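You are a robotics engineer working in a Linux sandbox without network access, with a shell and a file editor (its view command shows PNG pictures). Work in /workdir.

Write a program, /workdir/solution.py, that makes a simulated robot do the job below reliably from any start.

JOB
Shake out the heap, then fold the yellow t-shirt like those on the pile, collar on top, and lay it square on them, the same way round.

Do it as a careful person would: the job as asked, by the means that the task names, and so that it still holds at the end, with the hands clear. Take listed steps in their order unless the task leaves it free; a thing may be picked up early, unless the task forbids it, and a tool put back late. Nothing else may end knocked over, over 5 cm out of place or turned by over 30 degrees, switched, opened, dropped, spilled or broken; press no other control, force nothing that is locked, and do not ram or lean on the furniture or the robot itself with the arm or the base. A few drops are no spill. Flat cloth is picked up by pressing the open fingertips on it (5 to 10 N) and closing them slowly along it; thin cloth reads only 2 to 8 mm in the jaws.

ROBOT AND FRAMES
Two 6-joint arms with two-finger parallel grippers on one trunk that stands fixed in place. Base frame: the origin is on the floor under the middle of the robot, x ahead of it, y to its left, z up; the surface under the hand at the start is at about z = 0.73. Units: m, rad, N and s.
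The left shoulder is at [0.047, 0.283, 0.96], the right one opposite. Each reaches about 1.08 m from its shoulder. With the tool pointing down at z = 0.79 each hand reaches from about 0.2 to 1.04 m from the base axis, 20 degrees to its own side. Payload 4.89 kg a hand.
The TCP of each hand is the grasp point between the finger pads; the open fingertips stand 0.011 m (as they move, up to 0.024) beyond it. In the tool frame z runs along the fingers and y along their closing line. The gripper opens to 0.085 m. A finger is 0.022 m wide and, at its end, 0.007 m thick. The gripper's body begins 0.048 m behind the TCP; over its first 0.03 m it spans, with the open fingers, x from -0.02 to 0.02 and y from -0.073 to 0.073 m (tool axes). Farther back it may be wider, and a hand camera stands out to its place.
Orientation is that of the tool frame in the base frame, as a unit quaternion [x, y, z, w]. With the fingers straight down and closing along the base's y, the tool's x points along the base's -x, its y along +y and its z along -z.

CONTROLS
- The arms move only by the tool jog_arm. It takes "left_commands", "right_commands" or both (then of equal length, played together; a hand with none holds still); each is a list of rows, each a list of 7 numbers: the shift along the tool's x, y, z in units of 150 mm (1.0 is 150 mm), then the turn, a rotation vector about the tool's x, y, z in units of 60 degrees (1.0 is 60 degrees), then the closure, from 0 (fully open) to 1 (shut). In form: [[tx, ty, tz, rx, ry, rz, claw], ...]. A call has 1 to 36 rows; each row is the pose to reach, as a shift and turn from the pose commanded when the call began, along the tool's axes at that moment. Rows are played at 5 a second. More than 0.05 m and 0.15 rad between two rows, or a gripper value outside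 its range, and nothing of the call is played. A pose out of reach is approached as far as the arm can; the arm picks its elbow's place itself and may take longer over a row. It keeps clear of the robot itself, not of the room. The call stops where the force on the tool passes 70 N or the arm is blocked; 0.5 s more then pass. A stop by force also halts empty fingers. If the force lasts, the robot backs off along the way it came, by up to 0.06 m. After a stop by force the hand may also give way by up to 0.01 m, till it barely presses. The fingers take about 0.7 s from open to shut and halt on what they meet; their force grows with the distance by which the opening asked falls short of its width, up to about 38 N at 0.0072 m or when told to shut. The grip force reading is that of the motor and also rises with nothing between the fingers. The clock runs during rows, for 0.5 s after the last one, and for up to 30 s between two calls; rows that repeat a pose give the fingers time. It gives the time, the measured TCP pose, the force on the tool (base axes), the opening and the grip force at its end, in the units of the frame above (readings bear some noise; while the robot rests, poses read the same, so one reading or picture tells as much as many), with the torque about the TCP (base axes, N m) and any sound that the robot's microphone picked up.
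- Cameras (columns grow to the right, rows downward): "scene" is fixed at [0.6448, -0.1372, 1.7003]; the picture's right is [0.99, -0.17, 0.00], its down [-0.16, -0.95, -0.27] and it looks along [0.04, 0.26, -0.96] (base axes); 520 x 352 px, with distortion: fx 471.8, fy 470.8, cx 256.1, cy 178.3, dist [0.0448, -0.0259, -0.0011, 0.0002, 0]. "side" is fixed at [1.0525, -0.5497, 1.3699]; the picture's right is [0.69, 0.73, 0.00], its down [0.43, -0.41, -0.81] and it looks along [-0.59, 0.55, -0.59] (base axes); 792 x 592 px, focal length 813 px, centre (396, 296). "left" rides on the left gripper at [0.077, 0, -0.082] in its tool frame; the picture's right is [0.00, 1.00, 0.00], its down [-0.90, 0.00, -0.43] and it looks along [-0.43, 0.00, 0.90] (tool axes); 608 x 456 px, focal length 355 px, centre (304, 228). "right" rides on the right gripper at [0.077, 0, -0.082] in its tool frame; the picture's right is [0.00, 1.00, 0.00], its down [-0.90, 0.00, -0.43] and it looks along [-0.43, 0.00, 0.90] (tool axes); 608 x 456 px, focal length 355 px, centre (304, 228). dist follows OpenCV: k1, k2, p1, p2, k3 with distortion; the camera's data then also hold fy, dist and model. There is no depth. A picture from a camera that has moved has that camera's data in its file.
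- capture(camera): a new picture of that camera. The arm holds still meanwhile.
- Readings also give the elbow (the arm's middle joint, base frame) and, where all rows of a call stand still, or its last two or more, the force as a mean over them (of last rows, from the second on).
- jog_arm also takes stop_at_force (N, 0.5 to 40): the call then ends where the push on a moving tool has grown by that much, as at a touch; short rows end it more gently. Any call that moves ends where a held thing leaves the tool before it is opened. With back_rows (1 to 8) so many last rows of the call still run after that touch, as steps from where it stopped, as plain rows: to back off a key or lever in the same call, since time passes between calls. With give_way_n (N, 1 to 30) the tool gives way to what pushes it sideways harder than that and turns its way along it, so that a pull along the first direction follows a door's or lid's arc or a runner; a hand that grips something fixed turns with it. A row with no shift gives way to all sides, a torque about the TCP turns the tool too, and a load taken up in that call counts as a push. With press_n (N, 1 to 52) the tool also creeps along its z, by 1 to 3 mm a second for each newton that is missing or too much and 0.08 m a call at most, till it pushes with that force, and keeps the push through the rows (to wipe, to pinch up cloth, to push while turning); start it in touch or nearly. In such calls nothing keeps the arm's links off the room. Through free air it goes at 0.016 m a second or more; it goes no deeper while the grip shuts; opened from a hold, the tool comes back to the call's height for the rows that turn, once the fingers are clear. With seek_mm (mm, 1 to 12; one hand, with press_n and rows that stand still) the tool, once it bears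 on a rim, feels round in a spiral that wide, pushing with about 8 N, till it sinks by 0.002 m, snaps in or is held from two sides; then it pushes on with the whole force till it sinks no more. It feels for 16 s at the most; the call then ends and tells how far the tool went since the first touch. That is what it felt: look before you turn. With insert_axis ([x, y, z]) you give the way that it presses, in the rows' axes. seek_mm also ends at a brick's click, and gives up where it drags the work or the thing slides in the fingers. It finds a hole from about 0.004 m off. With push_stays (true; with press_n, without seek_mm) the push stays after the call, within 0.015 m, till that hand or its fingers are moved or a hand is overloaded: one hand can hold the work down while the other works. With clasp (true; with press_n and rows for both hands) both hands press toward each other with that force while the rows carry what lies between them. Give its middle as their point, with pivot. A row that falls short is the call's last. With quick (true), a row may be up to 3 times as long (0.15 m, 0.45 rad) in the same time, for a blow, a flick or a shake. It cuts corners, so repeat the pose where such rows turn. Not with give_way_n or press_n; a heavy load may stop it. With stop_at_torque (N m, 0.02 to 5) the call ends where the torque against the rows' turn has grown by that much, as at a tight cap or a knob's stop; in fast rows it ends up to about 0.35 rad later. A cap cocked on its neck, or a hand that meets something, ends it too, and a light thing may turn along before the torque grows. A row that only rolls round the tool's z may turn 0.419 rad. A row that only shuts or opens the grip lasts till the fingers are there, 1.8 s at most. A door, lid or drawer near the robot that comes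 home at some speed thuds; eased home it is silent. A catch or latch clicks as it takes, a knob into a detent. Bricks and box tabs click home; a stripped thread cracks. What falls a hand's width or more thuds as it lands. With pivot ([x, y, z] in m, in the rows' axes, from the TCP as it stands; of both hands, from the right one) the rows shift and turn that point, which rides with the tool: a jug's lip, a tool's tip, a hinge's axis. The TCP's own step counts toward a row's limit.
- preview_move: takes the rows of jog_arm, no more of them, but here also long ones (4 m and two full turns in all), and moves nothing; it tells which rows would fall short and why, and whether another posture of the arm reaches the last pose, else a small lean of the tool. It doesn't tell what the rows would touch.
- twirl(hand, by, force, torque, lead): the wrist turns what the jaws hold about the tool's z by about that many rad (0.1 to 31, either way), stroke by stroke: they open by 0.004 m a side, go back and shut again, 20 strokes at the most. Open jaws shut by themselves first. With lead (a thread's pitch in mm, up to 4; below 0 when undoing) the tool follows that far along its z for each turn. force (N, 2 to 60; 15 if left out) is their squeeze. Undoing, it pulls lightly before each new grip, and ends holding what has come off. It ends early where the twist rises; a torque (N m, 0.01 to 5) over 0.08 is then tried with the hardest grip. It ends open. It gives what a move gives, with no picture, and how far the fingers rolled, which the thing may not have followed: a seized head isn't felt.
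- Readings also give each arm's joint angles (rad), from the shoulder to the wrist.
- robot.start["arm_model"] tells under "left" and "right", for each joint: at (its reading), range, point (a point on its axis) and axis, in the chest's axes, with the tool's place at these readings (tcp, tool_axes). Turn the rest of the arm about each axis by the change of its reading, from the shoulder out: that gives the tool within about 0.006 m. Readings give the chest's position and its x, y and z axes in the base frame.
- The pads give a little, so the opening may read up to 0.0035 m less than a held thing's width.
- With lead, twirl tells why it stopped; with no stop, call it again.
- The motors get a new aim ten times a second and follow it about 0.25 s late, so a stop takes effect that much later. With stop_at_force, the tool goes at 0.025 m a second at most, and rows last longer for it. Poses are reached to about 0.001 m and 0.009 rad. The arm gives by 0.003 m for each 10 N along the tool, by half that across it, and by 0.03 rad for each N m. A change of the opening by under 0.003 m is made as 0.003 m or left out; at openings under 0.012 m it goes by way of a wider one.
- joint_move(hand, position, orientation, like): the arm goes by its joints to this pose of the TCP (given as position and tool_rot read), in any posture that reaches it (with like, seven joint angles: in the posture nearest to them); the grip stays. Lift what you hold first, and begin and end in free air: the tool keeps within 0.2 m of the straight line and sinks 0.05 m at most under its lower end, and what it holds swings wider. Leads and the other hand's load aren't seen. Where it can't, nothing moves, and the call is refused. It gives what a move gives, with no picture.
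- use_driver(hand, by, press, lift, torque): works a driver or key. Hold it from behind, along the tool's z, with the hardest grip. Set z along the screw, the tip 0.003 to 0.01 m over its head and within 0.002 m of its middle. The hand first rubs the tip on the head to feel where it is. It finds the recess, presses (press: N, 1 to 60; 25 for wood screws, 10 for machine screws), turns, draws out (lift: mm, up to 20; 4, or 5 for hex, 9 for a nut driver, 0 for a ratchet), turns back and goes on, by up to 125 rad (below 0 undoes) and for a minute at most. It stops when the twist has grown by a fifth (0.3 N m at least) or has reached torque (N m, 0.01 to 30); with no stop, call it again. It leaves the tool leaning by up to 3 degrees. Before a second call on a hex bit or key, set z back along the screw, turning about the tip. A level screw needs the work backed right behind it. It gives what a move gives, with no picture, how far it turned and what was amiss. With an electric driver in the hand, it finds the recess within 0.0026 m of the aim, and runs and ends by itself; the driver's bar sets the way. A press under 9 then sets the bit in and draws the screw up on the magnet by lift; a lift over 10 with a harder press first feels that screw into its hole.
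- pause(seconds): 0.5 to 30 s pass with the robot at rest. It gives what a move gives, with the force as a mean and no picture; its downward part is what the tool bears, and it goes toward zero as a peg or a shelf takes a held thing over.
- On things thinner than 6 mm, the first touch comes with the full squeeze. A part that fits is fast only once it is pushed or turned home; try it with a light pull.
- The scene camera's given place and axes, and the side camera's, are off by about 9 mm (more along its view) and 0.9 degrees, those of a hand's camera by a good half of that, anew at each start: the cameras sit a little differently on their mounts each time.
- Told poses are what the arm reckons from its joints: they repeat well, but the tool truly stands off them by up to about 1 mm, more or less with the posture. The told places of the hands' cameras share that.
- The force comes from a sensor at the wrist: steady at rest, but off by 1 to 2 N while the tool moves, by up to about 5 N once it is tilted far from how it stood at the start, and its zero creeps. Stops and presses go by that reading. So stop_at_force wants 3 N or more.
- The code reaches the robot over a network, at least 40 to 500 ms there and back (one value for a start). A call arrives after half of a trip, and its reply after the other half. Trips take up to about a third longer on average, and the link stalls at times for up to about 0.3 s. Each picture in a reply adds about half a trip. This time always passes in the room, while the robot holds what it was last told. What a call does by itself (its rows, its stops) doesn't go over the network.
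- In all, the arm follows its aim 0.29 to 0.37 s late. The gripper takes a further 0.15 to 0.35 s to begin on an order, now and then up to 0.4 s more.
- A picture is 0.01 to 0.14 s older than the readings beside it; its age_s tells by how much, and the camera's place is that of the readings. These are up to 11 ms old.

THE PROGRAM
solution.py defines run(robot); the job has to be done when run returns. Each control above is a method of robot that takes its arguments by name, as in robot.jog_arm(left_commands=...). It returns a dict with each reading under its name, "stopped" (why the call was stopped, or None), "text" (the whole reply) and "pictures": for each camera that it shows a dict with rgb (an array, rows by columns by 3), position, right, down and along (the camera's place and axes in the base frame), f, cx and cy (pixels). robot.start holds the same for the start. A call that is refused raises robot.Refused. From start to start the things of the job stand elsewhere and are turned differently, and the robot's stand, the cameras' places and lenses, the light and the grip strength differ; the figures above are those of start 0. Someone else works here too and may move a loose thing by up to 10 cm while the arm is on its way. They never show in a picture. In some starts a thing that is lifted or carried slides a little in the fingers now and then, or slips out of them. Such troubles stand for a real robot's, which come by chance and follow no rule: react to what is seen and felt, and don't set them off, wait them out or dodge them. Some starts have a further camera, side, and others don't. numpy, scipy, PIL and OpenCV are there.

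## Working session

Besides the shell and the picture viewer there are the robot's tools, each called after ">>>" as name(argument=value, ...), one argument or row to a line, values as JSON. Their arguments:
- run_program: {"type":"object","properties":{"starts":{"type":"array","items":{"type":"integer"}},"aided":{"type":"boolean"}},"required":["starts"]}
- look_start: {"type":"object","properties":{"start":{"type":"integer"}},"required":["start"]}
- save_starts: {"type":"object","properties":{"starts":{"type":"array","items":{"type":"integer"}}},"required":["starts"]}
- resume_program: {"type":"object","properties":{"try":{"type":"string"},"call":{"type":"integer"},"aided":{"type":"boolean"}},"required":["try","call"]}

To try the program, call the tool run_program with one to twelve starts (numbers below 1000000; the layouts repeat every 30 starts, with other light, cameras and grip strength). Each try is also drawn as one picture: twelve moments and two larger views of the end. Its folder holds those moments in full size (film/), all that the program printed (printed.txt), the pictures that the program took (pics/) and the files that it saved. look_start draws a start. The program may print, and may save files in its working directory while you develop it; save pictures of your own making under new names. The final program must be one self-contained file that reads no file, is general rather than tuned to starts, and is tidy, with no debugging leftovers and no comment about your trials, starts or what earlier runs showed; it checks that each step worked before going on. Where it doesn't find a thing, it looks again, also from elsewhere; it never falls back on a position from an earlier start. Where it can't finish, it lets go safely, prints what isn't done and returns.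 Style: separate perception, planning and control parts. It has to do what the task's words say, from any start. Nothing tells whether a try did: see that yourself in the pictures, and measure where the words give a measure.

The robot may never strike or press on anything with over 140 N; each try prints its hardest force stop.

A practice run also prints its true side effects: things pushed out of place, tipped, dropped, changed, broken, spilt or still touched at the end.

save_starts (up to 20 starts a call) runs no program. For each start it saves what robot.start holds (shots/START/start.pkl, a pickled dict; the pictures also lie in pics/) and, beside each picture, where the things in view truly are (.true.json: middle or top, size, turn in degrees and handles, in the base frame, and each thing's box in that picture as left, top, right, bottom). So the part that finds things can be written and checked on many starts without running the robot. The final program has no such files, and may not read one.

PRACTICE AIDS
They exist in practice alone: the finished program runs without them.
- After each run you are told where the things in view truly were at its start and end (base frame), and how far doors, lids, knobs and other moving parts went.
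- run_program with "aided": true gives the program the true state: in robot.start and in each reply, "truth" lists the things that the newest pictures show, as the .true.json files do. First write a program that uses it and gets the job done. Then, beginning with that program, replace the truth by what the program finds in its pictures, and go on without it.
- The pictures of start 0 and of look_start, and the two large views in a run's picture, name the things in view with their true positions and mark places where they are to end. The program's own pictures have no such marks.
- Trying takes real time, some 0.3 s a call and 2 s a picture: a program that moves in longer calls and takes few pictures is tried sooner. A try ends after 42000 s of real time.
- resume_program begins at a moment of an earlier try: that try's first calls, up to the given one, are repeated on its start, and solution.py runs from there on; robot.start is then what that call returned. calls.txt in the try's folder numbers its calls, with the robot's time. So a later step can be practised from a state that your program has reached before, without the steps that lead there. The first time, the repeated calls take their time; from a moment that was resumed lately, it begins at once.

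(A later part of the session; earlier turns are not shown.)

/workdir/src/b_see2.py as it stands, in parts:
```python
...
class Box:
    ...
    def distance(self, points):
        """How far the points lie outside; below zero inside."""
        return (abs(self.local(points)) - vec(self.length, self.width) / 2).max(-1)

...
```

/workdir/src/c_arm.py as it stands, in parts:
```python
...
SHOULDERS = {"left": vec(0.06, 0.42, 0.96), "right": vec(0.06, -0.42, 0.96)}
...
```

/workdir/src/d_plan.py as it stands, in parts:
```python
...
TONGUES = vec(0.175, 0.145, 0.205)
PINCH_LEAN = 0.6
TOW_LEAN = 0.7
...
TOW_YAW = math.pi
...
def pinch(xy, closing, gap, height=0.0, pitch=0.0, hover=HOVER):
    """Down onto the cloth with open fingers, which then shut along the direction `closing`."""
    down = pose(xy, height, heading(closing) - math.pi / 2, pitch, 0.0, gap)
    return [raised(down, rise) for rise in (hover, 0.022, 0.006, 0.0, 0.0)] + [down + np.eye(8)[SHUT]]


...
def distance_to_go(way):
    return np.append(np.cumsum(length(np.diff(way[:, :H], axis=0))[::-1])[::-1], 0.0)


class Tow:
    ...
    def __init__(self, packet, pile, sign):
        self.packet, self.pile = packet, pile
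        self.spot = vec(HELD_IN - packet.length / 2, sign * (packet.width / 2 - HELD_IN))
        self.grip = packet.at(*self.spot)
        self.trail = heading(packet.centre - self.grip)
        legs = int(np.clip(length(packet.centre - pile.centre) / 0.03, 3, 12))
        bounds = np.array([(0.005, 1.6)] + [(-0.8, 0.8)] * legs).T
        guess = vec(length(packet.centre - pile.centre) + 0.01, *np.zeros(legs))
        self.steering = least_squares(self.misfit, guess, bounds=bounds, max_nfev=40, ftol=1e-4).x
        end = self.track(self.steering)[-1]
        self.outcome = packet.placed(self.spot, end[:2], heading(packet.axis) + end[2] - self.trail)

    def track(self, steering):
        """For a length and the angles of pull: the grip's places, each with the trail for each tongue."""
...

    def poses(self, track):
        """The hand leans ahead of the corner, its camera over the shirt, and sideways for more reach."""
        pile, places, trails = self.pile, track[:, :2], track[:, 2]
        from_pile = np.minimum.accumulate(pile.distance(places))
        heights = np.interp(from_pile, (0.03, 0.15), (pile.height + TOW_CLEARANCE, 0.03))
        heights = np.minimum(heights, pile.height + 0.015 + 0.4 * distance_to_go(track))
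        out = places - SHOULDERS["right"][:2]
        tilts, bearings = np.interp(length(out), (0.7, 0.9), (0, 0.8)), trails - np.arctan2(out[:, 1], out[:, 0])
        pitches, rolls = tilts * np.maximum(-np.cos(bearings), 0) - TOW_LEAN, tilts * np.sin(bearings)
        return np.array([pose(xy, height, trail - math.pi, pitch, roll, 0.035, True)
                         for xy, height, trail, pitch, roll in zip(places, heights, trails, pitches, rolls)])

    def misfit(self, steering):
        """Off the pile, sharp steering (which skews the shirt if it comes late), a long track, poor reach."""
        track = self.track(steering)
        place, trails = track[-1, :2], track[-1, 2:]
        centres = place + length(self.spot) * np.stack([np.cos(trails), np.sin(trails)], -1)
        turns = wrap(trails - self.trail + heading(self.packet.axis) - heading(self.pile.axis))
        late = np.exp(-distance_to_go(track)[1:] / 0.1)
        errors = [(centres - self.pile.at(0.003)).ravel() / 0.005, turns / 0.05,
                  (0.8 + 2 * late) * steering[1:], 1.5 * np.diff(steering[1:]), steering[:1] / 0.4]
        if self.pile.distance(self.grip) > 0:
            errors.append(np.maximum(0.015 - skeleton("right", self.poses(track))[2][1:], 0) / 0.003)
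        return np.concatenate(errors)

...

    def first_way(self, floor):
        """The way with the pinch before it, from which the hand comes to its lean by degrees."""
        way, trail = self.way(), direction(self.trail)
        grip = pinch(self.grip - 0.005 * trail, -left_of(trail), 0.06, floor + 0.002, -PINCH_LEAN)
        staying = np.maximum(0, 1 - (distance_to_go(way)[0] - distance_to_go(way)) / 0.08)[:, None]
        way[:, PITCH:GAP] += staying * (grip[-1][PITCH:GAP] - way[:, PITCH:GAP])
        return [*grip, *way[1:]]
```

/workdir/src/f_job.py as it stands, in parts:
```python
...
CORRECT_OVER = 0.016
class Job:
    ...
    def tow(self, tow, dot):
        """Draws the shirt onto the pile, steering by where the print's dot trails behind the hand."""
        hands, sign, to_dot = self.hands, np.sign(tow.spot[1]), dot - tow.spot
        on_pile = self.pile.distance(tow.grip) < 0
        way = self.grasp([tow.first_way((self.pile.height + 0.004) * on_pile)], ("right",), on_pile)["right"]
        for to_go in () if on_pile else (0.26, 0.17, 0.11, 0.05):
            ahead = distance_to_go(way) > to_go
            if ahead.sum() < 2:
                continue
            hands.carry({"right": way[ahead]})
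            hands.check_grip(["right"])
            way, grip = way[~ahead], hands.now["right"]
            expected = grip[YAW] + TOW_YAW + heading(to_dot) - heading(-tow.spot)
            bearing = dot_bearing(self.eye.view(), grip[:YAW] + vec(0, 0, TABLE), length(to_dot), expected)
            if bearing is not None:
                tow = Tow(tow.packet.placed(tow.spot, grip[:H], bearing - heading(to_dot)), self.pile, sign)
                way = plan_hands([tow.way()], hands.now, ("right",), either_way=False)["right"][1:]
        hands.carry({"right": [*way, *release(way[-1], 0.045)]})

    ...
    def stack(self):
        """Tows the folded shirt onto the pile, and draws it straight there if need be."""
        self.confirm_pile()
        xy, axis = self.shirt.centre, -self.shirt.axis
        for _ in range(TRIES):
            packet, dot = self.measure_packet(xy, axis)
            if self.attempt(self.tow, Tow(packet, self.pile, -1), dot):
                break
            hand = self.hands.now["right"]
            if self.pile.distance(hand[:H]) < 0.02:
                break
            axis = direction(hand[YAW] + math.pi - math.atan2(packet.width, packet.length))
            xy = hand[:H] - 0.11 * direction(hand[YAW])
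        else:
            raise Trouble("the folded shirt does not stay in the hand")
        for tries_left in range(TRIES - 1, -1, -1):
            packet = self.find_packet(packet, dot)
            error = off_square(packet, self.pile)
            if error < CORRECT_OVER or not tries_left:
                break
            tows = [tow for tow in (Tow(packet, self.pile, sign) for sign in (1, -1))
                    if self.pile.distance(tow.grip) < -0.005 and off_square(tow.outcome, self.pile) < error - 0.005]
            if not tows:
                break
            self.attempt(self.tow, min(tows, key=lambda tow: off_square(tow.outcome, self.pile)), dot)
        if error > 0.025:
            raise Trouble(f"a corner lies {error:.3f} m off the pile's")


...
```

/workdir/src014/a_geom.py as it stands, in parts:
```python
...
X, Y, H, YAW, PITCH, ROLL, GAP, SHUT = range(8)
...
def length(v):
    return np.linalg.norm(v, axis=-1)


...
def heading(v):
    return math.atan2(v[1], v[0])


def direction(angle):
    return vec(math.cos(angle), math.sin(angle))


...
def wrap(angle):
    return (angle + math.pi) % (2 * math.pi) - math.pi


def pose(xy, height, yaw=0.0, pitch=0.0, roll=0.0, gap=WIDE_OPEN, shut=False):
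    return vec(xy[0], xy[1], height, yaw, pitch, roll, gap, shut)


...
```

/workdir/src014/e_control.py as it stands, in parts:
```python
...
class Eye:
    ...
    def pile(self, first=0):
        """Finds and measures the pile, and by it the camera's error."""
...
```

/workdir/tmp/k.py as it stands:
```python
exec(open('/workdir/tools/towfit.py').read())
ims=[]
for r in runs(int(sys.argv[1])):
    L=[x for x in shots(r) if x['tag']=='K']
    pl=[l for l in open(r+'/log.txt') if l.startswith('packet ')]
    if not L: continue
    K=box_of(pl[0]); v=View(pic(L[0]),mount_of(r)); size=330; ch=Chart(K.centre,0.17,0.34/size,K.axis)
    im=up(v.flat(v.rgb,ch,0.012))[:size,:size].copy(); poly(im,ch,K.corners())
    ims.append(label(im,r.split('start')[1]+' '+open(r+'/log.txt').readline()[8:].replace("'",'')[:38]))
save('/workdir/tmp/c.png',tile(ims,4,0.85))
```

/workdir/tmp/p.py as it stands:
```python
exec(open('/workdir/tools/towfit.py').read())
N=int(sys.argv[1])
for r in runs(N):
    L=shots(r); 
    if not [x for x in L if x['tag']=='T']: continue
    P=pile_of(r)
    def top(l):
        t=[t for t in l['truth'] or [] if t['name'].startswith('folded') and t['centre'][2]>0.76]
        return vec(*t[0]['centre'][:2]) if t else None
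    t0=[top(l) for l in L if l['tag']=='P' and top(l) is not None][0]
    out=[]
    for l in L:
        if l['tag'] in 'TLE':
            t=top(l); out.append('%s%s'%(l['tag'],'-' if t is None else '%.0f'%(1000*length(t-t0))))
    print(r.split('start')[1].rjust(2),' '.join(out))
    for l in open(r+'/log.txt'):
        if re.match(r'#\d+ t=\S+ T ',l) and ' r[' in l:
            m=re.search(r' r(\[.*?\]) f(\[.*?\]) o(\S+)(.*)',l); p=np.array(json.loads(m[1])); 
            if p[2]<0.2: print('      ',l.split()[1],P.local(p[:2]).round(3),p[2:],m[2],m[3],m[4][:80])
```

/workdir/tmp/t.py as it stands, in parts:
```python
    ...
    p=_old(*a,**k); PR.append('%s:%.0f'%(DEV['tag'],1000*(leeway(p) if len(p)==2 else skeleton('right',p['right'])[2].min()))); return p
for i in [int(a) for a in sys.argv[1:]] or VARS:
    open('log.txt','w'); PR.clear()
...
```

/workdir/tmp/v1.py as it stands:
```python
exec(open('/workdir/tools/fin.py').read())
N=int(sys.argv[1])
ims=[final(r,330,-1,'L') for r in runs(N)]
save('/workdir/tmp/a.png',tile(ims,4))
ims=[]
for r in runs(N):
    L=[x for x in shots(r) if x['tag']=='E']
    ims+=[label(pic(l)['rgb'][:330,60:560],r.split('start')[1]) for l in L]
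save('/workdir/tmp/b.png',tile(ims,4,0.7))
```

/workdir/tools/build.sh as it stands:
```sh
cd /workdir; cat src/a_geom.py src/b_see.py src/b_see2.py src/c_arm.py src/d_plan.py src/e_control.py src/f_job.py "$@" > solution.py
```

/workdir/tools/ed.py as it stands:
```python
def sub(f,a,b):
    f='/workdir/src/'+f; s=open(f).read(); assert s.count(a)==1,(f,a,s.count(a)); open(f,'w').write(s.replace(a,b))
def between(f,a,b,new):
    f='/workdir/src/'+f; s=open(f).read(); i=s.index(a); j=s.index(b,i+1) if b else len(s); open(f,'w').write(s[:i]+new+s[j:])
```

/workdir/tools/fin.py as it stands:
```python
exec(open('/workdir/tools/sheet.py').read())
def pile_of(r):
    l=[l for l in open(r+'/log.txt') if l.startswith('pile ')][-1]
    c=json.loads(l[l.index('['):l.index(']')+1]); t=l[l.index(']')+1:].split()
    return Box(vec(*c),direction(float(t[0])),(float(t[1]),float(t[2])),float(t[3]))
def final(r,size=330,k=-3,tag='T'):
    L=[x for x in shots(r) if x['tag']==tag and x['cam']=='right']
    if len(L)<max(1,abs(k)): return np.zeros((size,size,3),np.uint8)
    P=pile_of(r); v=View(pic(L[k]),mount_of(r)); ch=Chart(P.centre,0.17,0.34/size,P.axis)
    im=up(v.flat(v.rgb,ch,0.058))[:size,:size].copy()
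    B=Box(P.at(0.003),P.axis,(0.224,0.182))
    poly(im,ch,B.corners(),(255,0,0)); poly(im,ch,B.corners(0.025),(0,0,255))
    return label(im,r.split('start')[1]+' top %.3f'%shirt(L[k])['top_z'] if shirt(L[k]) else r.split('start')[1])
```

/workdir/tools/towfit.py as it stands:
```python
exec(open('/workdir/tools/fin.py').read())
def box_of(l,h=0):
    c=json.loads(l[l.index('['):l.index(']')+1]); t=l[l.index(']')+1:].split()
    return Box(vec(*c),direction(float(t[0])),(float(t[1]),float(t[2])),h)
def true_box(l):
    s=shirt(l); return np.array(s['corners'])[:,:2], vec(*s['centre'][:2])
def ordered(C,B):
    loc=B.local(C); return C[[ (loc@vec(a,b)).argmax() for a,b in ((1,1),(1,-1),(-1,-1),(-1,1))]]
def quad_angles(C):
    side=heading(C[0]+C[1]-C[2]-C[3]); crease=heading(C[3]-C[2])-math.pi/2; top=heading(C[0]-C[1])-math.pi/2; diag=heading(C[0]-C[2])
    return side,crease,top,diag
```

```bash
cd /workdir && rm -rf src015 && cp -r src src015 && python3 - <<'E'
exec(open('/workdir/tools/ed.py').read())
between('d_plan.py',"PINCH_LEAN = 0.6","TAPER","""TOW_LEAN = 0.6
TOW_PEAK = 0.06
TOW_AIM = -0.07
TOW_GAP = 0.052
HELD_IN = 0.017
""")
between('d_plan.py',"    def poses(self, track):","    def misfit",'''    def poses(self, track):
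        """The hand leans ahead of the corner, and sideways for more reach.

        It is highest while the shirt's tail climbs the pile, which a flat pull would drag along."""
        top, places, trails = self.pile.height, track[:, :2], track[:, 2]
        from_pile = np.minimum.accumulate(self.pile.distance(places))
        heights = np.interp(from_pile, (-0.055, 0.03, 0.15), (top + TOW_PEAK, top + 0.03, 0.03))
        heights = np.minimum(heights, top + 0.013 + 0.7 * distance_to_go(track))
        out = places - SHOULDERS["right"][:2]
        tilts, bearings = np.interp(length(out), (0.7, 0.9), (0, 0.8)), trails - np.arctan2(out[:, 1], out[:, 0])
        pitches, rolls = tilts * np.sin(bearings), TOW_LEAN - tilts * np.maximum(-np.cos(bearings), 0)
        return np.array([pose(xy, height, trail - math.pi / 2, pitch, roll, 0.035, True)
                         for xy, height, trail, pitch, roll in zip(places, heights, trails, pitches, rolls)])

''')
sub('d_plan.py',"turns = wrap(trails - self.trail + heading(self.packet.axis) - heading(self.pile.axis))","turns = wrap(trails - self.trail + heading(self.packet.axis) - heading(self.pile.axis) - self.aim)")
sub('d_plan.py',"        legs = int(np.clip(","        self.aim = TOW_AIM if length(packet.centre - pile.centre) > 0.04 else 0.0\n        legs = int(np.clip(")
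between('d_plan.py',"    def first_way(self, floor):",None,'''    def first_way(self, floor):
        """The way with the pinch before it, from which the hand comes to its lean by degrees."""
        way, trail = self.way(), direction(self.trail)
        way[:, PITCH:GAP] *= np.minimum(1, (distance_to_go(way)[0] - distance_to_go(way)) / 0.08)[:, None]
        return [*pinch(self.grip - 0.01 * trail, trail, TOW_GAP, floor + 0.003), *way[1:]]
''')
sub('f_job.py',"grip[YAW] + TOW_YAW +","grip[YAW] + math.pi / 2 +")
sub('f_job.py',"""            axis = direction(hand[YAW] + math.pi - math.atan2(packet.width, packet.length))
            xy = hand[:H] - 0.11 * direction(hand[YAW])
""","""            trail = hand[YAW] + math.pi / 2
            xy, axis = hand[:H] + 0.11 * direction(trail), direction(trail - math.atan2(packet.width, packet.length))
""")
E
cat > src/z_vars.py <<'E'
BIG = dict(HELD_IN=0.023, TOW_GAP=0.06)
VARS = {
    2: dict(), 7: dict(), 16: dict(CORRECT_OVER=0.004), 18: dict(),
    14: dict(TOW_PEAK=0.08), 26: dict(TOW_PEAK=0.08, CORRECT_OVER=0.004), 20: dict(TOW_PEAK=0.08, TOW_LEAN=0.8), 9: dict(TOW_LEAN=0.8),
    5: dict(BIG), 23: dict(BIG, CORRECT_OVER=0.004), 19: dict(BIG, TOW_PEAK=0.08), 1: dict(TOW_LEAN=0.4),
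}
E
sh tools/build.sh src/z_dev.py src/z_vars.py && sed -i 's/^for i in \[int/DEF={k:globals()[k] for v in VARS.values() for k in v}\nfor i in [int/; s/^    open(.log.txt.,.w.); PR.clear()/    open("log.txt","w"); PR.clear(); globals().update(DEF)/' tmp/t.py && timeout 550 python3 tmp/t.py 2>&1 | grep -v "lies folded" | tail -35
```

```text
2 174 3s a80 p0.08 S1:9 S2:11 F1:9 F2:22 X:4 T:21 far 0.60 left 0.21 [1.12,0.8,0.8,0.31,-0.45,-0.8,-0.66,-0.8,-0.8,-0.8,-0.8,-0.8,-0.58]0.0071-0.0453 -3deg [0.015 0.002]
7 139 4s a90 p0.08 S1:40 S2:4 F1:36 F2:36 X:14 T:8 far 0.54 left 0.31 [0.95,0.8,0.8,0.22,-0.78,-0.8,-0.8,-0.8,-0.8,-0.8,-0.8,-0.8,-0.6]0.01450.0482 -2deg [0.01  0.006]
16 168 3s a70 p0.08 S1:18 S2:15 F1:10 F2:12 X:2 T:62 far 0.55 left 0.22 [0.99,0.78,0.55,0.22,-0.13,-0.45,-0.7,-0.8,-0.8,-0.8,-0.57,-0.22,0.04]0.0094-0.0663 -3deg [ 0.013 -0.005]
18 169 3s a75 p0.00 S1:44 S2:1 F1:5 F2:10 X:6 T:62 far 0.66 left 0.24 [1.09,0.8,0.78,0.19,-0.48,-0.8,-0.8,-0.8,-0.8,-0.8,-0.8,-0.61,-0.04]0.0094-0.0657 -4deg [0.015 0.001]
14 159 4s a70 p0.00 S1:19 S2:24 F1:36 F2:36 X:16 T:34 far 0.51 left 0.32 [0.65,0.11,-0.03,-0.22,-0.42,-0.58,-0.69,-0.71,-0.65,-0.5,-0.3,-0.11,0.01]0.0089-0.0629 -4deg [0.014 0.   ]
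26 166 3s a75 p0.00 S1:45 S2:13 F1:11 F2:27 X:8 T:49 far 0.71 left 0.26 [1.16,0.8,0.59,0.17,-0.33,-0.75,-0.8,-0.8,-0.8,-0.8,-0.8,-0.47,0.01]0.0095-0.0665 -3deg [ 0.014 -0.002]
20 166 4s a90 p0.00 S1:40 S2:-0 F1:36 F2:36 X:4 T:23 far 0.58 left 0.27 [0.92,0.8,0.8,-0.12,-0.8,-0.8,-0.8,-0.8,-0.8,-0.8,-0.8,-0.8,-0.52]0.0078-0.05 -3deg [0.014 0.004]
9 161 4s a75 p0.00 S1:45 S2:20 F1:11 F2:36 X:5 T:52 far 0.41 left 0.26 [0.74,0.05,-0.06,-0.22,-0.38,-0.52,-0.62,-0.65,-0.6,-0.47,-0.29,-0.1,0.02]0.0092-0.0653 -3deg [0.013 0.002]
5 167 3s a80 p0.08 S1:9 S2:11 F1:14 F2:23 X:4 T:60 far 0.51 left 0.20 [0.89,0.79,0.56,0.2,-0.21,-0.58,-0.8,-0.8,-0.8,-0.8,-0.69,-0.32,-0.01]0.009-0.0631 -2deg [ 0.013 -0.004]
23 166 4s a90 p0.00 S1:45 S2:5 F1:36 F2:36 X:13 T:30 far 0.55 left 0.37 [0.85,0.8,0.72,-0.09,-0.8,-0.8,-0.8,-0.8,-0.8,-0.8,-0.8,-0.8,-0.36]0.0079-0.0527 -4deg [0.014 0.001]
19 162 4s a75 p0.00 S1:45 S2:1 F1:12 F2:36 X:5 T:60 far 0.42 left 0.24 [0.66,-0.18,-0.24,-0.33,-0.42,-0.48,-0.52,-0.51,-0.45,-0.34,-0.2,-0.07,0.0]0.0092-0.0657 -2deg [ 0.013 -0.002]
1 165 4s a75 p0.00 S1:45 S2:20 F1:11 F2:36 X:5 T:62 far 0.58 left 0.26 [0.98,0.8,0.41,-0.09,-0.5,-0.72,-0.8,-0.8,-0.8,-0.8,-0.79,-0.41,-0.0]0.009-0.063 -4deg [0.014 0.001]
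```

View /workdir/tmp/a.png

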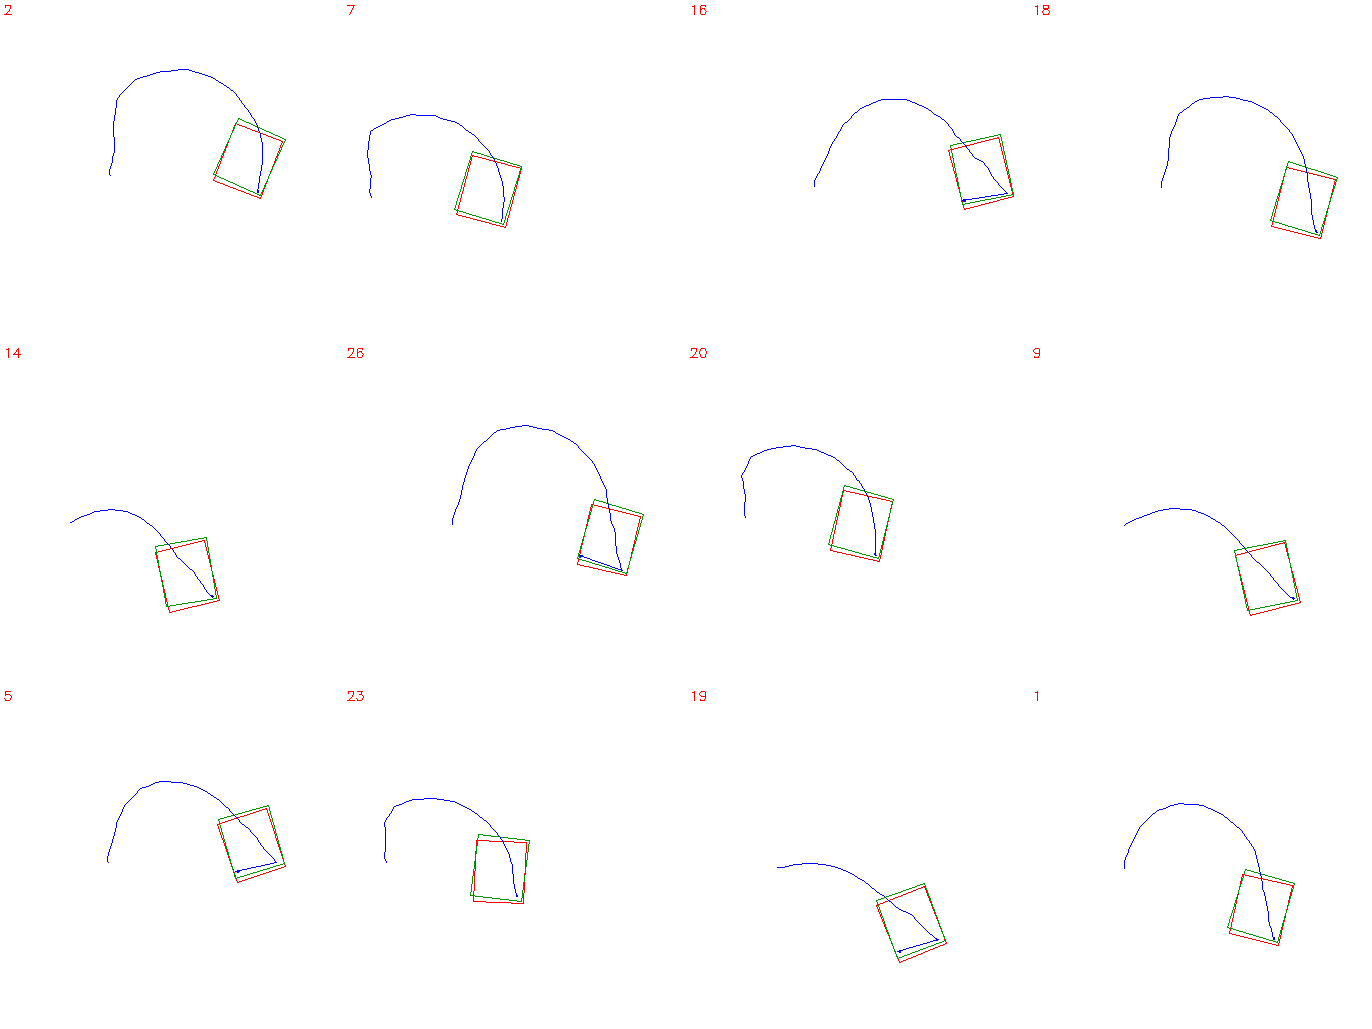

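```bash
cd /workdir && python3 - <<'E'
exec(open('/workdir/tools/ed.py').read())
sub('d_plan.py',"TOW_AIM = -0.07","TOW_DRIFT = 0.07")
sub('d_plan.py'," - self.aim)",")")
sub('d_plan.py',"self.aim = TOW_AIM if","self.drift = TOW_DRIFT if")
sub('d_plan.py',"place, trails = track[-1, :2], track[-1, 2:]","place, trails = track[-1, :2], track[-1, 2:] + self.drift")
sub('d_plan.py',"heading(packet.axis) + end[2] - self.trail)","heading(packet.axis) + end[2] + self.drift - self.trail)")
E
sh tools/build.sh src/z_dev.py src/z_vars.py && timeout 550 python3 tmp/t.py 2 7 14 19 2>&1 | grep -v "lies folded" | tail -35
```

```text
2 151 3s a80 p0.08 S1:9 S2:11 F1:9 F2:22 X:4 T:20 far 0.60 left 0.21 [1.12,0.8,0.8,0.27,-0.44,-0.8,-0.63,-0.77,-0.8,-0.8,-0.8,-0.8,-0.58]0.0050.0246 -2deg [ 0.013 -0.002]
7 156 4s a90 p0.08 S1:40 S2:4 F1:36 F2:36 X:14 T:10 far 0.55 left 0.31 [0.98,0.8,0.8,0.24,-0.77,-0.8,-0.8,-0.8,-0.8,-0.8,-0.8,-0.8,-0.57]0.01840.1003 -1deg [ 0.014 -0.001]
14 143 4s a70 p0.00 S1:19 S2:24 F1:36 F2:36 X:16 T:41 far 0.52 left 0.32 [0.65,0.14,0.0,-0.2,-0.4,-0.58,-0.69,-0.73,-0.67,-0.52,-0.31,-0.12,0.01]0.00360.007 -2deg [ 0.012 -0.002]
19 143 4s a75 p0.00 S1:45 S2:1 F1:12 F2:36 X:5 T:60 far 0.43 left 0.24 [0.66,-0.15,-0.22,-0.31,-0.41,-0.48,-0.52,-0.52,-0.46,-0.35,-0.21,-0.08,0.0]0.00350.0044 -2deg [ 0.011 -0.002]
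```

>>> run_program(
  starts=[2,7,16,18,14,26,20,9,5,23,19,1],
  aided=true,
)

```text
start 2: the program ran to its end; ended at 184 s after 72 calls; force stops 0; side effects: none; picture: runs/016_start2/film.png
truly, at the start (base frame, m): yellow t-shirt middle [0.856, -0.179, 0.762], its own corners (two of the hem, then the upper outer ends) [[0.778, -0.191, 0.731], [0.849, -0.176, 0.731], [0.915, -0.273, 0.731], [0.794, -0.108, 0.731]], the middle of its top edge [0.942, -0.193, 0.735], 20% lying open; red tape gun middle [0.806, 0.274, 0.759], turned 10.0 degrees
truly, at the end (base frame, m): yellow t-shirt middle [0.738, -0.728, 0.793], its own corners (two of the hem, then the upper outer ends) [[0.815, -0.713, 0.798], [0.772, -0.784, 0.792], [0.719, -0.786, 0.797], [0.789, -0.757, 0.792]], the middle of its top edge [0.825, -0.775, 0.76], 29% lying open; folded yellow t-shirt middle [0.702, -0.718, 0.769], turned -116.0 degrees; folded yellow t-shirt middle [0.746, -0.718, 0.748], turned -113.0 degrees; pile board middle [0.745, -0.72, 0.734], turned -112.0 degrees; red tape gun middle [0.806, 0.274, 0.759], turned 10.0 degrees
Not done: laying it square on the pile; a corner lies 0.029 m off the pile's.

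start 7: the program ran to its end; ended at 192 s after 71 calls; force stops 0; side effects: none; picture: runs/016_start7/film.png
truly, at the start (base frame, m): yellow t-shirt middle [0.754, 0.187, 0.762], its own corners (two of the hem, then the upper outer ends) [[0.676, 0.172, 0.731], [0.746, 0.19, 0.731], [0.816, 0.096, 0.731], [0.689, 0.256, 0.731]], the middle of its top edge [0.84, 0.176, 0.735], 20% lying open; red tape gun middle [0.706, 0.674, 0.759], turned 10.0 degrees
truly, at the end (base frame, m): yellow t-shirt middle [0.63, -0.352, 0.795], its own corners (two of the hem, then the upper outer ends) [[0.692, -0.327, 0.794], [0.681, -0.399, 0.794], [0.646, -0.347, 0.79], [0.653, -0.334, 0.805]], the middle of its top edge [0.738, -0.382, 0.781], 26% lying open; folded yellow t-shirt middle [0.63, -0.365, 0.769], turned -104.0 degrees; folded yellow t-shirt middle [0.64, -0.359, 0.748], turned -107.0 degrees; pile board middle [0.639, -0.361, 0.734], turned -105.0 degrees
The shirt lies folded on the pile.

start 16: the program ran to its end; ended at 197 s after 76 calls; force stops 0; side effects: none; picture: runs/016_start16/film.png
truly, at the start (base frame, m): yellow t-shirt middle [0.736, -0.216, 0.762], its own corners (two of the hem, then the upper outer ends) [[0.659, -0.199, 0.731], [0.731, -0.21, 0.731], [0.757, -0.324, 0.731], [0.704, -0.127, 0.731]], the middle of its top edge [0.811, -0.26, 0.735], 21% lying open; red tape gun middle [0.756, 0.224, 0.759], turned 10.0 degrees
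truly, at the end (base frame, m): yellow t-shirt middle [0.69, -0.888, 0.792], its own corners (two of the hem, then the upper outer ends) [[0.764, -0.803, 0.795], [0.763, -0.901, 0.795], [0.731, -0.949, 0.795], [0.709, -0.909, 0.804]], the middle of its top edge [0.793, -0.876, 0.784], 29% lying open; folded yellow t-shirt middle [0.694, -0.883, 0.769], turned -76.0 degrees; folded yellow t-shirt middle [0.699, -0.877, 0.748], turned -78.0 degrees; pile board middle [0.7, -0.879, 0.734], turned -77.0 degrees; red tape gun middle [0.756, 0.224, 0.759], turned 10.0 degrees
The shirt lies folded on the pile.

start 18: the program ran to its end; ended at 195 s after 77 calls; force stops 0; side effects: none; picture: runs/016_start18/film.png
truly, at the start (base frame, m): yellow t-shirt middle [0.702, -0.226, 0.762], its own corners (two of the hem, then the upper outer ends) [[0.623, -0.227, 0.731], [0.696, -0.221, 0.731], [0.748, -0.326, 0.731], [0.651, -0.146, 0.731]], the middle of its top edge [0.785, -0.251, 0.735], 21% lying open; red tape gun middle [0.656, 0.224, 0.759], turned 10.0 degrees; folded yellow t-shirt middle [0.594, -0.812, 0.769], turned -104.0 degrees; folded yellow t-shirt middle [0.6, -0.807, 0.748], turned -106.0 degrees
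truly, at the end (base frame, m): yellow t-shirt middle [0.586, -0.812, 0.793], its own corners (two of the hem, then the upper outer ends) [[0.681, -0.799, 0.796], [0.643, -0.861, 0.799], [0.571, -0.893, 0.788], [0.587, -0.785, 0.792]], the middle of its top edge [0.688, -0.842, 0.782], 27% lying open; folded yellow t-shirt middle [0.592, -0.809, 0.769], turned -104.0 degrees; folded yellow t-shirt middle [0.6, -0.806, 0.748], turned -106.0 degrees; pile board middle [0.6, -0.809, 0.734], turned -105.0 degrees; red tape gun middle [0.656, 0.224, 0.759], turned 10.0 degrees
The shirt lies folded on the pile.

start 14: the program ran to its end; ended at 178 s after 71 calls; force stops 0; side effects: none; picture: runs/016_start14/film.png
truly, at the start (base frame, m): yellow t-shirt middle [0.566, 0.056, 0.762], its own corners (two of the hem, then the upper outer ends) [[0.492, 0.085, 0.731], [0.561, 0.062, 0.731], [0.569, -0.054, 0.731], [0.548, 0.149, 0.731]], the middle of its top edge [0.632, 0.001, 0.735], 20% lying open; red tape gun middle [0.556, 0.524, 0.759], turned 10.0 degrees; folded yellow t-shirt middle [0.488, -0.506, 0.769], turned -76.0 degrees; folded yellow t-shirt middle [0.492, -0.499, 0.748], turned -79.0 degrees; pile board middle [0.492, -0.501, 0.734], turned -78.0 degrees
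truly, at the end (base frame, m): yellow t-shirt middle [0.481, -0.505, 0.795], its own corners (two of the hem, then the upper outer ends) [[0.514, -0.446, 0.799], [0.536, -0.522, 0.795], [0.491, -0.546, 0.789], [0.502, -0.496, 0.798]], the middle of its top edge [0.596, -0.488, 0.781], 27% lying open; folded yellow t-shirt middle [0.488, -0.507, 0.769], turned -76.0 degrees; folded yellow t-shirt middle [0.492, -0.499, 0.748], turned -79.0 degrees; pile board middle [0.492, -0.501, 0.734], turned -78.0 degrees; red tape gun middle [0.556, 0.524, 0.759], turned 10.0 degrees
The shirt lies folded on the pile.

start 26: the program ran to its end; ended at 175 s after 72 calls; force stops 0; side effects: none; picture: runs/016_start26/film.png
truly, at the start (base frame, m): yellow t-shirt middle [0.611, -0.135, 0.762], its own corners (two of the hem, then the upper outer ends) [[0.538, -0.166, 0.731], [0.603, -0.134, 0.731], [0.69, -0.211, 0.731], [0.533, -0.081, 0.731]], the middle of its top edge [0.697, -0.128, 0.735], 21% lying open; red tape gun middle [0.656, 0.324, 0.759], turned 10.0 degrees
truly, at the end (base frame, m): yellow t-shirt middle [0.607, -0.772, 0.794], its own corners (two of the hem, then the upper outer ends) [[0.687, -0.753, 0.788], [0.657, -0.814, 0.797], [0.584, -0.819, 0.789], [0.64, -0.784, 0.803]], the middle of its top edge [0.713, -0.808, 0.781], 28% lying open; folded yellow t-shirt middle [0.619, -0.778, 0.748], turned -106.0 degrees; pile board middle [0.618, -0.779, 0.734], turned -104.0 degrees; red tape gun middle [0.656, 0.324, 0.759], turned 10.0 degrees
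The shirt lies folded on the pile.

start 20: the program ran to its end; ended at 208 s after 72 calls; force stops 0; side effects: none; picture: runs/016_start20/film.png
truly, at the start (base frame, m): yellow t-shirt middle [0.786, 0.111, 0.762], its own corners (two of the hem, then the upper outer ends) [[0.707, 0.103, 0.731], [0.779, 0.115, 0.731], [0.839, 0.015, 0.731], [0.728, 0.186, 0.731]], the middle of its top edge [0.87, 0.093, 0.735], 21% lying open; red tape gun middle [0.706, 0.524, 0.759], turned 10.0 degrees
truly, at the end (base frame, m): yellow t-shirt middle [0.653, -0.461, 0.795], its own corners (two of the hem, then the upper outer ends) [[0.736, -0.447, 0.798], [0.708, -0.502, 0.794], [0.639, -0.54, 0.788], [0.658, -0.435, 0.797]], the middle of its top edge [0.773, -0.475, 0.781], 26% lying open; folded yellow t-shirt middle [0.661, -0.467, 0.769], turned -102.0 degrees; folded yellow t-shirt middle [0.668, -0.462, 0.748], turned -104.0 degrees; pile board middle [0.668, -0.463, 0.734], turned -103.0 degrees; red tape gun middle [0.706, 0.524, 0.759], turned 10.0 degrees
The shirt lies folded on the pile.

start 9: the program ran to its end; ended at 185 s after 71 calls; force stops 0; side effects: none; picture: runs/016_start9/film.png
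truly, at the start (base frame, m): yellow t-shirt middle [0.718, -0.11, 0.762], its own corners (two of the hem, then the upper outer ends) [[0.639, -0.111, 0.731], [0.712, -0.106, 0.731], [0.763, -0.211, 0.731], [0.667, -0.03, 0.731]], the middle of its top edge [0.801, -0.136, 0.735], 21% lying open; red tape gun middle [0.656, 0.374, 0.759], turned 10.0 degrees; folded yellow t-shirt middle [0.478, -0.686, 0.769], turned -75.0 degrees
truly, at the end (base frame, m): yellow t-shirt middle [0.459, -0.679, 0.794], its own corners (two of the hem, then the upper outer ends) [[0.479, -0.625, 0.798], [0.513, -0.68, 0.791], [0.485, -0.709, 0.796], [0.502, -0.682, 0.808]], the middle of its top edge [0.565, -0.643, 0.781], 27% lying open; folded yellow t-shirt middle [0.478, -0.686, 0.769], turned -75.0 degrees; folded yellow t-shirt middle [0.482, -0.679, 0.748], turned -78.0 degrees; pile board middle [0.482, -0.68, 0.734], turned -77.0 degrees; red tape gun middle [0.656, 0.374, 0.759], turned 10.0 degrees
The shirt lies folded on the pile.

start 5: the program ran to its end; ended at 205 s after 76 calls; force stops 0; side effects: none; picture: runs/016_start5/film.png
truly, at the start (base frame, m): yellow t-shirt middle [0.833, -0.199, 0.762], its own corners (two of the hem, then the upper outer ends) [[0.755, -0.213, 0.731], [0.826, -0.196, 0.731], [0.893, -0.292, 0.731], [0.77, -0.129, 0.731]], the middle of its top edge [0.919, -0.212, 0.735], 21% lying open; red tape gun middle [0.806, 0.274, 0.759], turned 10.0 degrees
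truly, at the end (base frame, m): yellow t-shirt middle [0.736, -0.724, 0.784], its own corners (two of the hem, then the upper outer ends) [[0.768, -0.741, 0.797], [0.74, -0.816, 0.798], [0.803, -0.769, 0.784], [0.764, -0.581, 0.734]], the middle of its top edge [0.862, -0.708, 0.75], 38% lying open; folded yellow t-shirt middle [0.745, -0.725, 0.748], turned -74.0 degrees; pile board middle [0.747, -0.725, 0.734], turned -73.0 degrees; red tape gun middle [0.806, 0.274, 0.759], turned 10.0 degrees
The shirt lies folded on the pile.

start 23: the program ran to its end; ended at 188 s after 71 calls; force stops 0; side effects: none; picture: runs/016_start23/film.png
truly, at the start (base frame, m): yellow t-shirt middle [0.759, 0.259, 0.762], its own corners (two of the hem, then the upper outer ends) [[0.681, 0.267, 0.731], [0.753, 0.264, 0.731], [0.793, 0.153, 0.731], [0.718, 0.343, 0.731]], the middle of its top edge [0.838, 0.223, 0.735], 21% lying open; red tape gun middle [0.706, 0.674, 0.759], turned 10.0 degrees; folded yellow t-shirt middle [0.653, -0.401, 0.769], turned -92.0 degrees; folded yellow t-shirt middle [0.659, -0.395, 0.748], turned -94.0 degrees; pile board middle [0.658, -0.397, 0.734], turned -93.0 degrees
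truly, at the end (base frame, m): yellow t-shirt middle [0.647, -0.398, 0.794], its own corners (two of the hem, then the upper outer ends) [[0.706, -0.362, 0.798], [0.698, -0.455, 0.796], [0.656, -0.43, 0.79], [0.674, -0.424, 0.805]], the middle of its top edge [0.752, -0.414, 0.781], 26% lying open; folded yellow t-shirt middle [0.652, -0.401, 0.769], turned -92.0 degrees; folded yellow t-shirt middle [0.658, -0.395, 0.748], turned -94.0 degrees; pile board middle [0.658, -0.397, 0.734], turned -93.0 degrees
The shirt lies folded on the pile.

start 19: the program ran to its end; ended at 225 s after 82 calls; force stops 0; side effects: none; picture: runs/016_start19/film.png
truly, at the start (base frame, m): yellow t-shirt middle [0.645, -0.088, 0.762], its own corners (two of the hem, then the upper outer ends) [[0.568, -0.107, 0.731], [0.638, -0.086, 0.731], [0.712, -0.176, 0.731], [0.577, -0.023, 0.731]], the middle of its top edge [0.732, -0.094, 0.735], 20% lying open; red tape gun middle [0.606, 0.374, 0.759], turned 10.0 degrees
truly, at the end (base frame, m): yellow t-shirt middle [0.421, -0.641, 0.787], its own corners (two of the hem, then the upper outer ends) [[0.444, -0.559, 0.784], [0.488, -0.62, 0.798], [0.456, -0.661, 0.789], [0.396, -0.634, 0.799]], the middle of its top edge [0.507, -0.585, 0.788], 26% lying open; folded yellow t-shirt middle [0.483, -0.652, 0.769], turned -66.0 degrees; folded yellow t-shirt middle [0.477, -0.636, 0.748], turned -70.0 degrees; pile board middle [0.473, -0.635, 0.734], turned -70.0 degrees; red tape gun middle [0.606, 0.374, 0.759], turned 10.0 degrees
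Looking again, as the move was cut short (stopped in row 16 (left hand): the held thing left the tool; the commanded pose is now the measured one).
Not done: laying it square on the pile; a corner lies 0.072 m off the pile's.

start 1: the program ran to its end; ended at 178 s after 72 calls; force stops 0; side effects: none; picture: runs/016_start1/film.png
truly, at the start (base frame, m): yellow t-shirt middle [0.728, -0.103, 0.762], its own corners (two of the hem, then the upper outer ends) [[0.65, -0.089, 0.731], [0.723, -0.098, 0.731], [0.752, -0.211, 0.731], [0.693, -0.016, 0.731]], the middle of its top edge [0.804, -0.145, 0.735], 20% lying open; red tape gun middle [0.656, 0.374, 0.759], turned 10.0 degrees
truly, at the end (base frame, m): yellow t-shirt middle [0.508, -0.657, 0.794], its own corners (two of the hem, then the upper outer ends) [[0.579, -0.651, 0.793], [0.564, -0.712, 0.799], [0.503, -0.662, 0.786], [0.541, -0.688, 0.807]], the middle of its top edge [0.617, -0.695, 0.781], 27% lying open; folded yellow t-shirt middle [0.521, -0.664, 0.769], turned -103.0 degrees; folded yellow t-shirt middle [0.528, -0.659, 0.748], turned -106.0 degrees; pile board middle [0.527, -0.66, 0.734], turned -104.0 degrees; red tape gun middle [0.656, 0.374, 0.759], turned 10.0 degrees
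The shirt lies folded on the pile.
```

```bash
cd /workdir; python3 tmp/v1.py 16; python3 tmp/k.py 16; for s in 1 2 5 7 9 14 16 18 19 20 23 26; do echo "== $s $(head -1 runs/016_start$s/log.txt)"; grep -E "^(packet|laid)" runs/016_start$s/log.txt | cut -c1-130; grep ^bearing runs/016_start$s/log.txt | cut -c9- | xargs; done; python3 tmp/p.py 16 | grep -v "^    "
```

```text
== 1 variant {'TOW_LEAN': 0.4}
packet [0.6064, -0.047] 1.4043 0.2306 0.1768 0.0000 [-0.0067, -0.0064] 0.8876
laid [0.5109, -0.6606] -0.2673 0.2306 0.1768 0.0000 [-0.0062, -0.0014] -0.0428 0.0101
-0.0221 -0.0328 0.038 0.0517
== 2 variant {}
packet [0.6198, -0.1036] 1.4800 0.2229 0.1928 0.0000 [0.0029, 0.0005] 0.8705
laid [0.7283, -0.7303] -0.5074 0.2229 0.1928 0.0000 [-0.0029, -0.0129] -0.1375 0.029
None None None -0.2157
== 5 variant {'HELD_IN': 0.023, 'TOW_GAP': 0.06}
packet [0.6111, -0.0427] 1.6338 0.2461 0.1793 0.0000 [0.0234, 0.0109] 0.7387
laid [0.7553, -0.721] 0.3055 0.2461 0.1793 0.0000 [0.0159, 0.0048] -0.0133 0.0171
laid [0.7414, -0.7403] 0.2350 0.2461 0.1793 0.0000 [-0.0033, -0.0092] -0.0838 0.0198
None None None -0.3051
== 7 variant {}
packet [0.5133, 0.1667] 1.5808 0.2300 0.1736 0.0000 [-0.0094, 0.0024] 0.8823
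laid [0.6311, -0.3591] -0.2221 0.2300 0.1736 0.0000 [0.0002, 0.0014] 0.034 0.0053
-0.1196 None -0.1473 0.077
== 9 variant {'TOW_LEAN': 0.8}
packet [0.6108, -0.0671] 1.3089 0.2071 0.1834 0.0000 [-0.0134, -0.0063] 0.9096
laid [0.4646, -0.681] 0.3999 0.2071 0.1834 0.0000 [-0.0084, 0.0064] 0.1449 0.0227
None None None 0.1832
== 14 variant {'TOW_PEAK': 0.08}
packet [0.6236, 0.0256] 1.2615 0.2215 0.1668 0.0000 [-0.0063, 0.0011] 0.9261
laid [0.4841, -0.5096] 0.1539 0.2215 0.1668 0.0000 [-0.0009, -0.0044] -0.0815 0.0137
-0.1172 None -0.0826 0.0242
== 16 variant {'CORRECT_OVER': 0.004}
packet [0.6142, -0.1773] 1.2814 0.2192 0.1928 0.0000 [-0.01, 0.0005] 0.9186
laid [0.7038, -0.9044] 0.0437 0.2192 0.1928 0.0000 [0.0054, -0.0234] -0.2101 0.0483
laid [0.6819, -0.8873] 0.1421 0.2192 0.1928 0.0000 [-0.0115, -0.0014] -0.1118 0.0229
None None None -0.1892
== 18 variant {}
packet [0.5831, -0.2011] 1.3213 0.2130 0.1754 0.0000 [-0.0094, 0.0035] 0.902
laid [0.5935, -0.8312] -0.3828 0.2130 0.1754 0.0000 [0.0078, -0.0194] -0.1433 0.0356
laid [0.5837, -0.8107] -0.3398 0.2130 0.1754 0.0000 [-0.0066, -0.0019] -0.1003 0.0159
None None None -0.1103
== 19 variant {'HELD_IN': 0.023, 'TOW_GAP': 0.06, 'TOW_PEAK': 0.08}
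packet [0.6151, -0.0736] 1.4071 0.2101 0.1878 0.0000 [-0.0207, -0.0071] 0.8974
laid [0.4828, -0.63] 0.2682 0.2101 0.1878 0.0000 [0.0191, 0.0034] -0.1095 0.03
laid [0.4445, -0.5916] 0.4586 0.2101 0.1878 0.0000 [-0.0023, 0.0533] 0.0809 0.0621
laid [0.4232, -0.6376] 0.6800 0.2101 0.1878 0.0000 [-0.0391, 0.0183] 0.3023 0.0718
-0.2052 -0.1331 0.0788 0.011
== 20 variant {'TOW_PEAK': 0.08, 'TOW_LEAN': 0.8}
packet [0.5836, 0.0697] 1.5687 0.2320 0.1722 0.0000 [-0.0081, 0.0059] 0.8815
laid [0.6574, -0.4673] -0.1483 0.2320 0.1722 0.0000 [-0.0011, -0.0039] 0.0594 0.0109
-0.1929 None None 0.0278
== 23 variant {'HELD_IN': 0.023, 'TOW_GAP': 0.06, 'CORRECT_OVER': 0.004}
packet [0.588, 0.0731] 1.6171 0.2091 0.1798 0.0000 [-0.0116, 0.0] 0.8994
laid [0.6444, -0.4043] -0.0964 0.2091 0.1798 0.0000 [-0.0042, -0.005] -0.0507 0.0104
-0.3189 None -0.0817 0.0093
== 26 variant {'TOW_PEAK': 0.08, 'CORRECT_OVER': 0.004}
packet [0.5995, -0.0901] 1.2880 0.2218 0.1816 0.0000 [-0.0081, -0.0056] 0.8998
laid [0.6074, -0.7804] -0.2391 0.2218 0.1816 0.0000 [-0.0024, 0.0001] -0.0058 0.0029
-0.4134 None 0.0761 0.0439
 1 T- T0 T0 T0 T0 L1 E1 E1
 2 T- T0 T0 T1 T28 L37 E37 E37
 5 T- T0 T0 T0 T1 L1 L6 E6 E-
 7 T- T0 T0 T1 T3 L3 E3 E3
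 9 T- T0 T0 T0 T0 L0 E0 E0
14 T- T0 T0 T1 T1 L1 E1 E1
16 T- T0 T0 T0 T1 L1 L2 E2 E2
18 T- T0 T0 T1 T1 L1 L4 E4 E4
19 T- T0 T0 T1 T1 L1 L11 L17 E17 E17
20 T0 T0 T0 T1 T1 L1 E1 E1
23 T0 T0 T0 T0 T0 L1 E1 E1
26 T- T0 T0 T0 T0 L0 E0 E-
```

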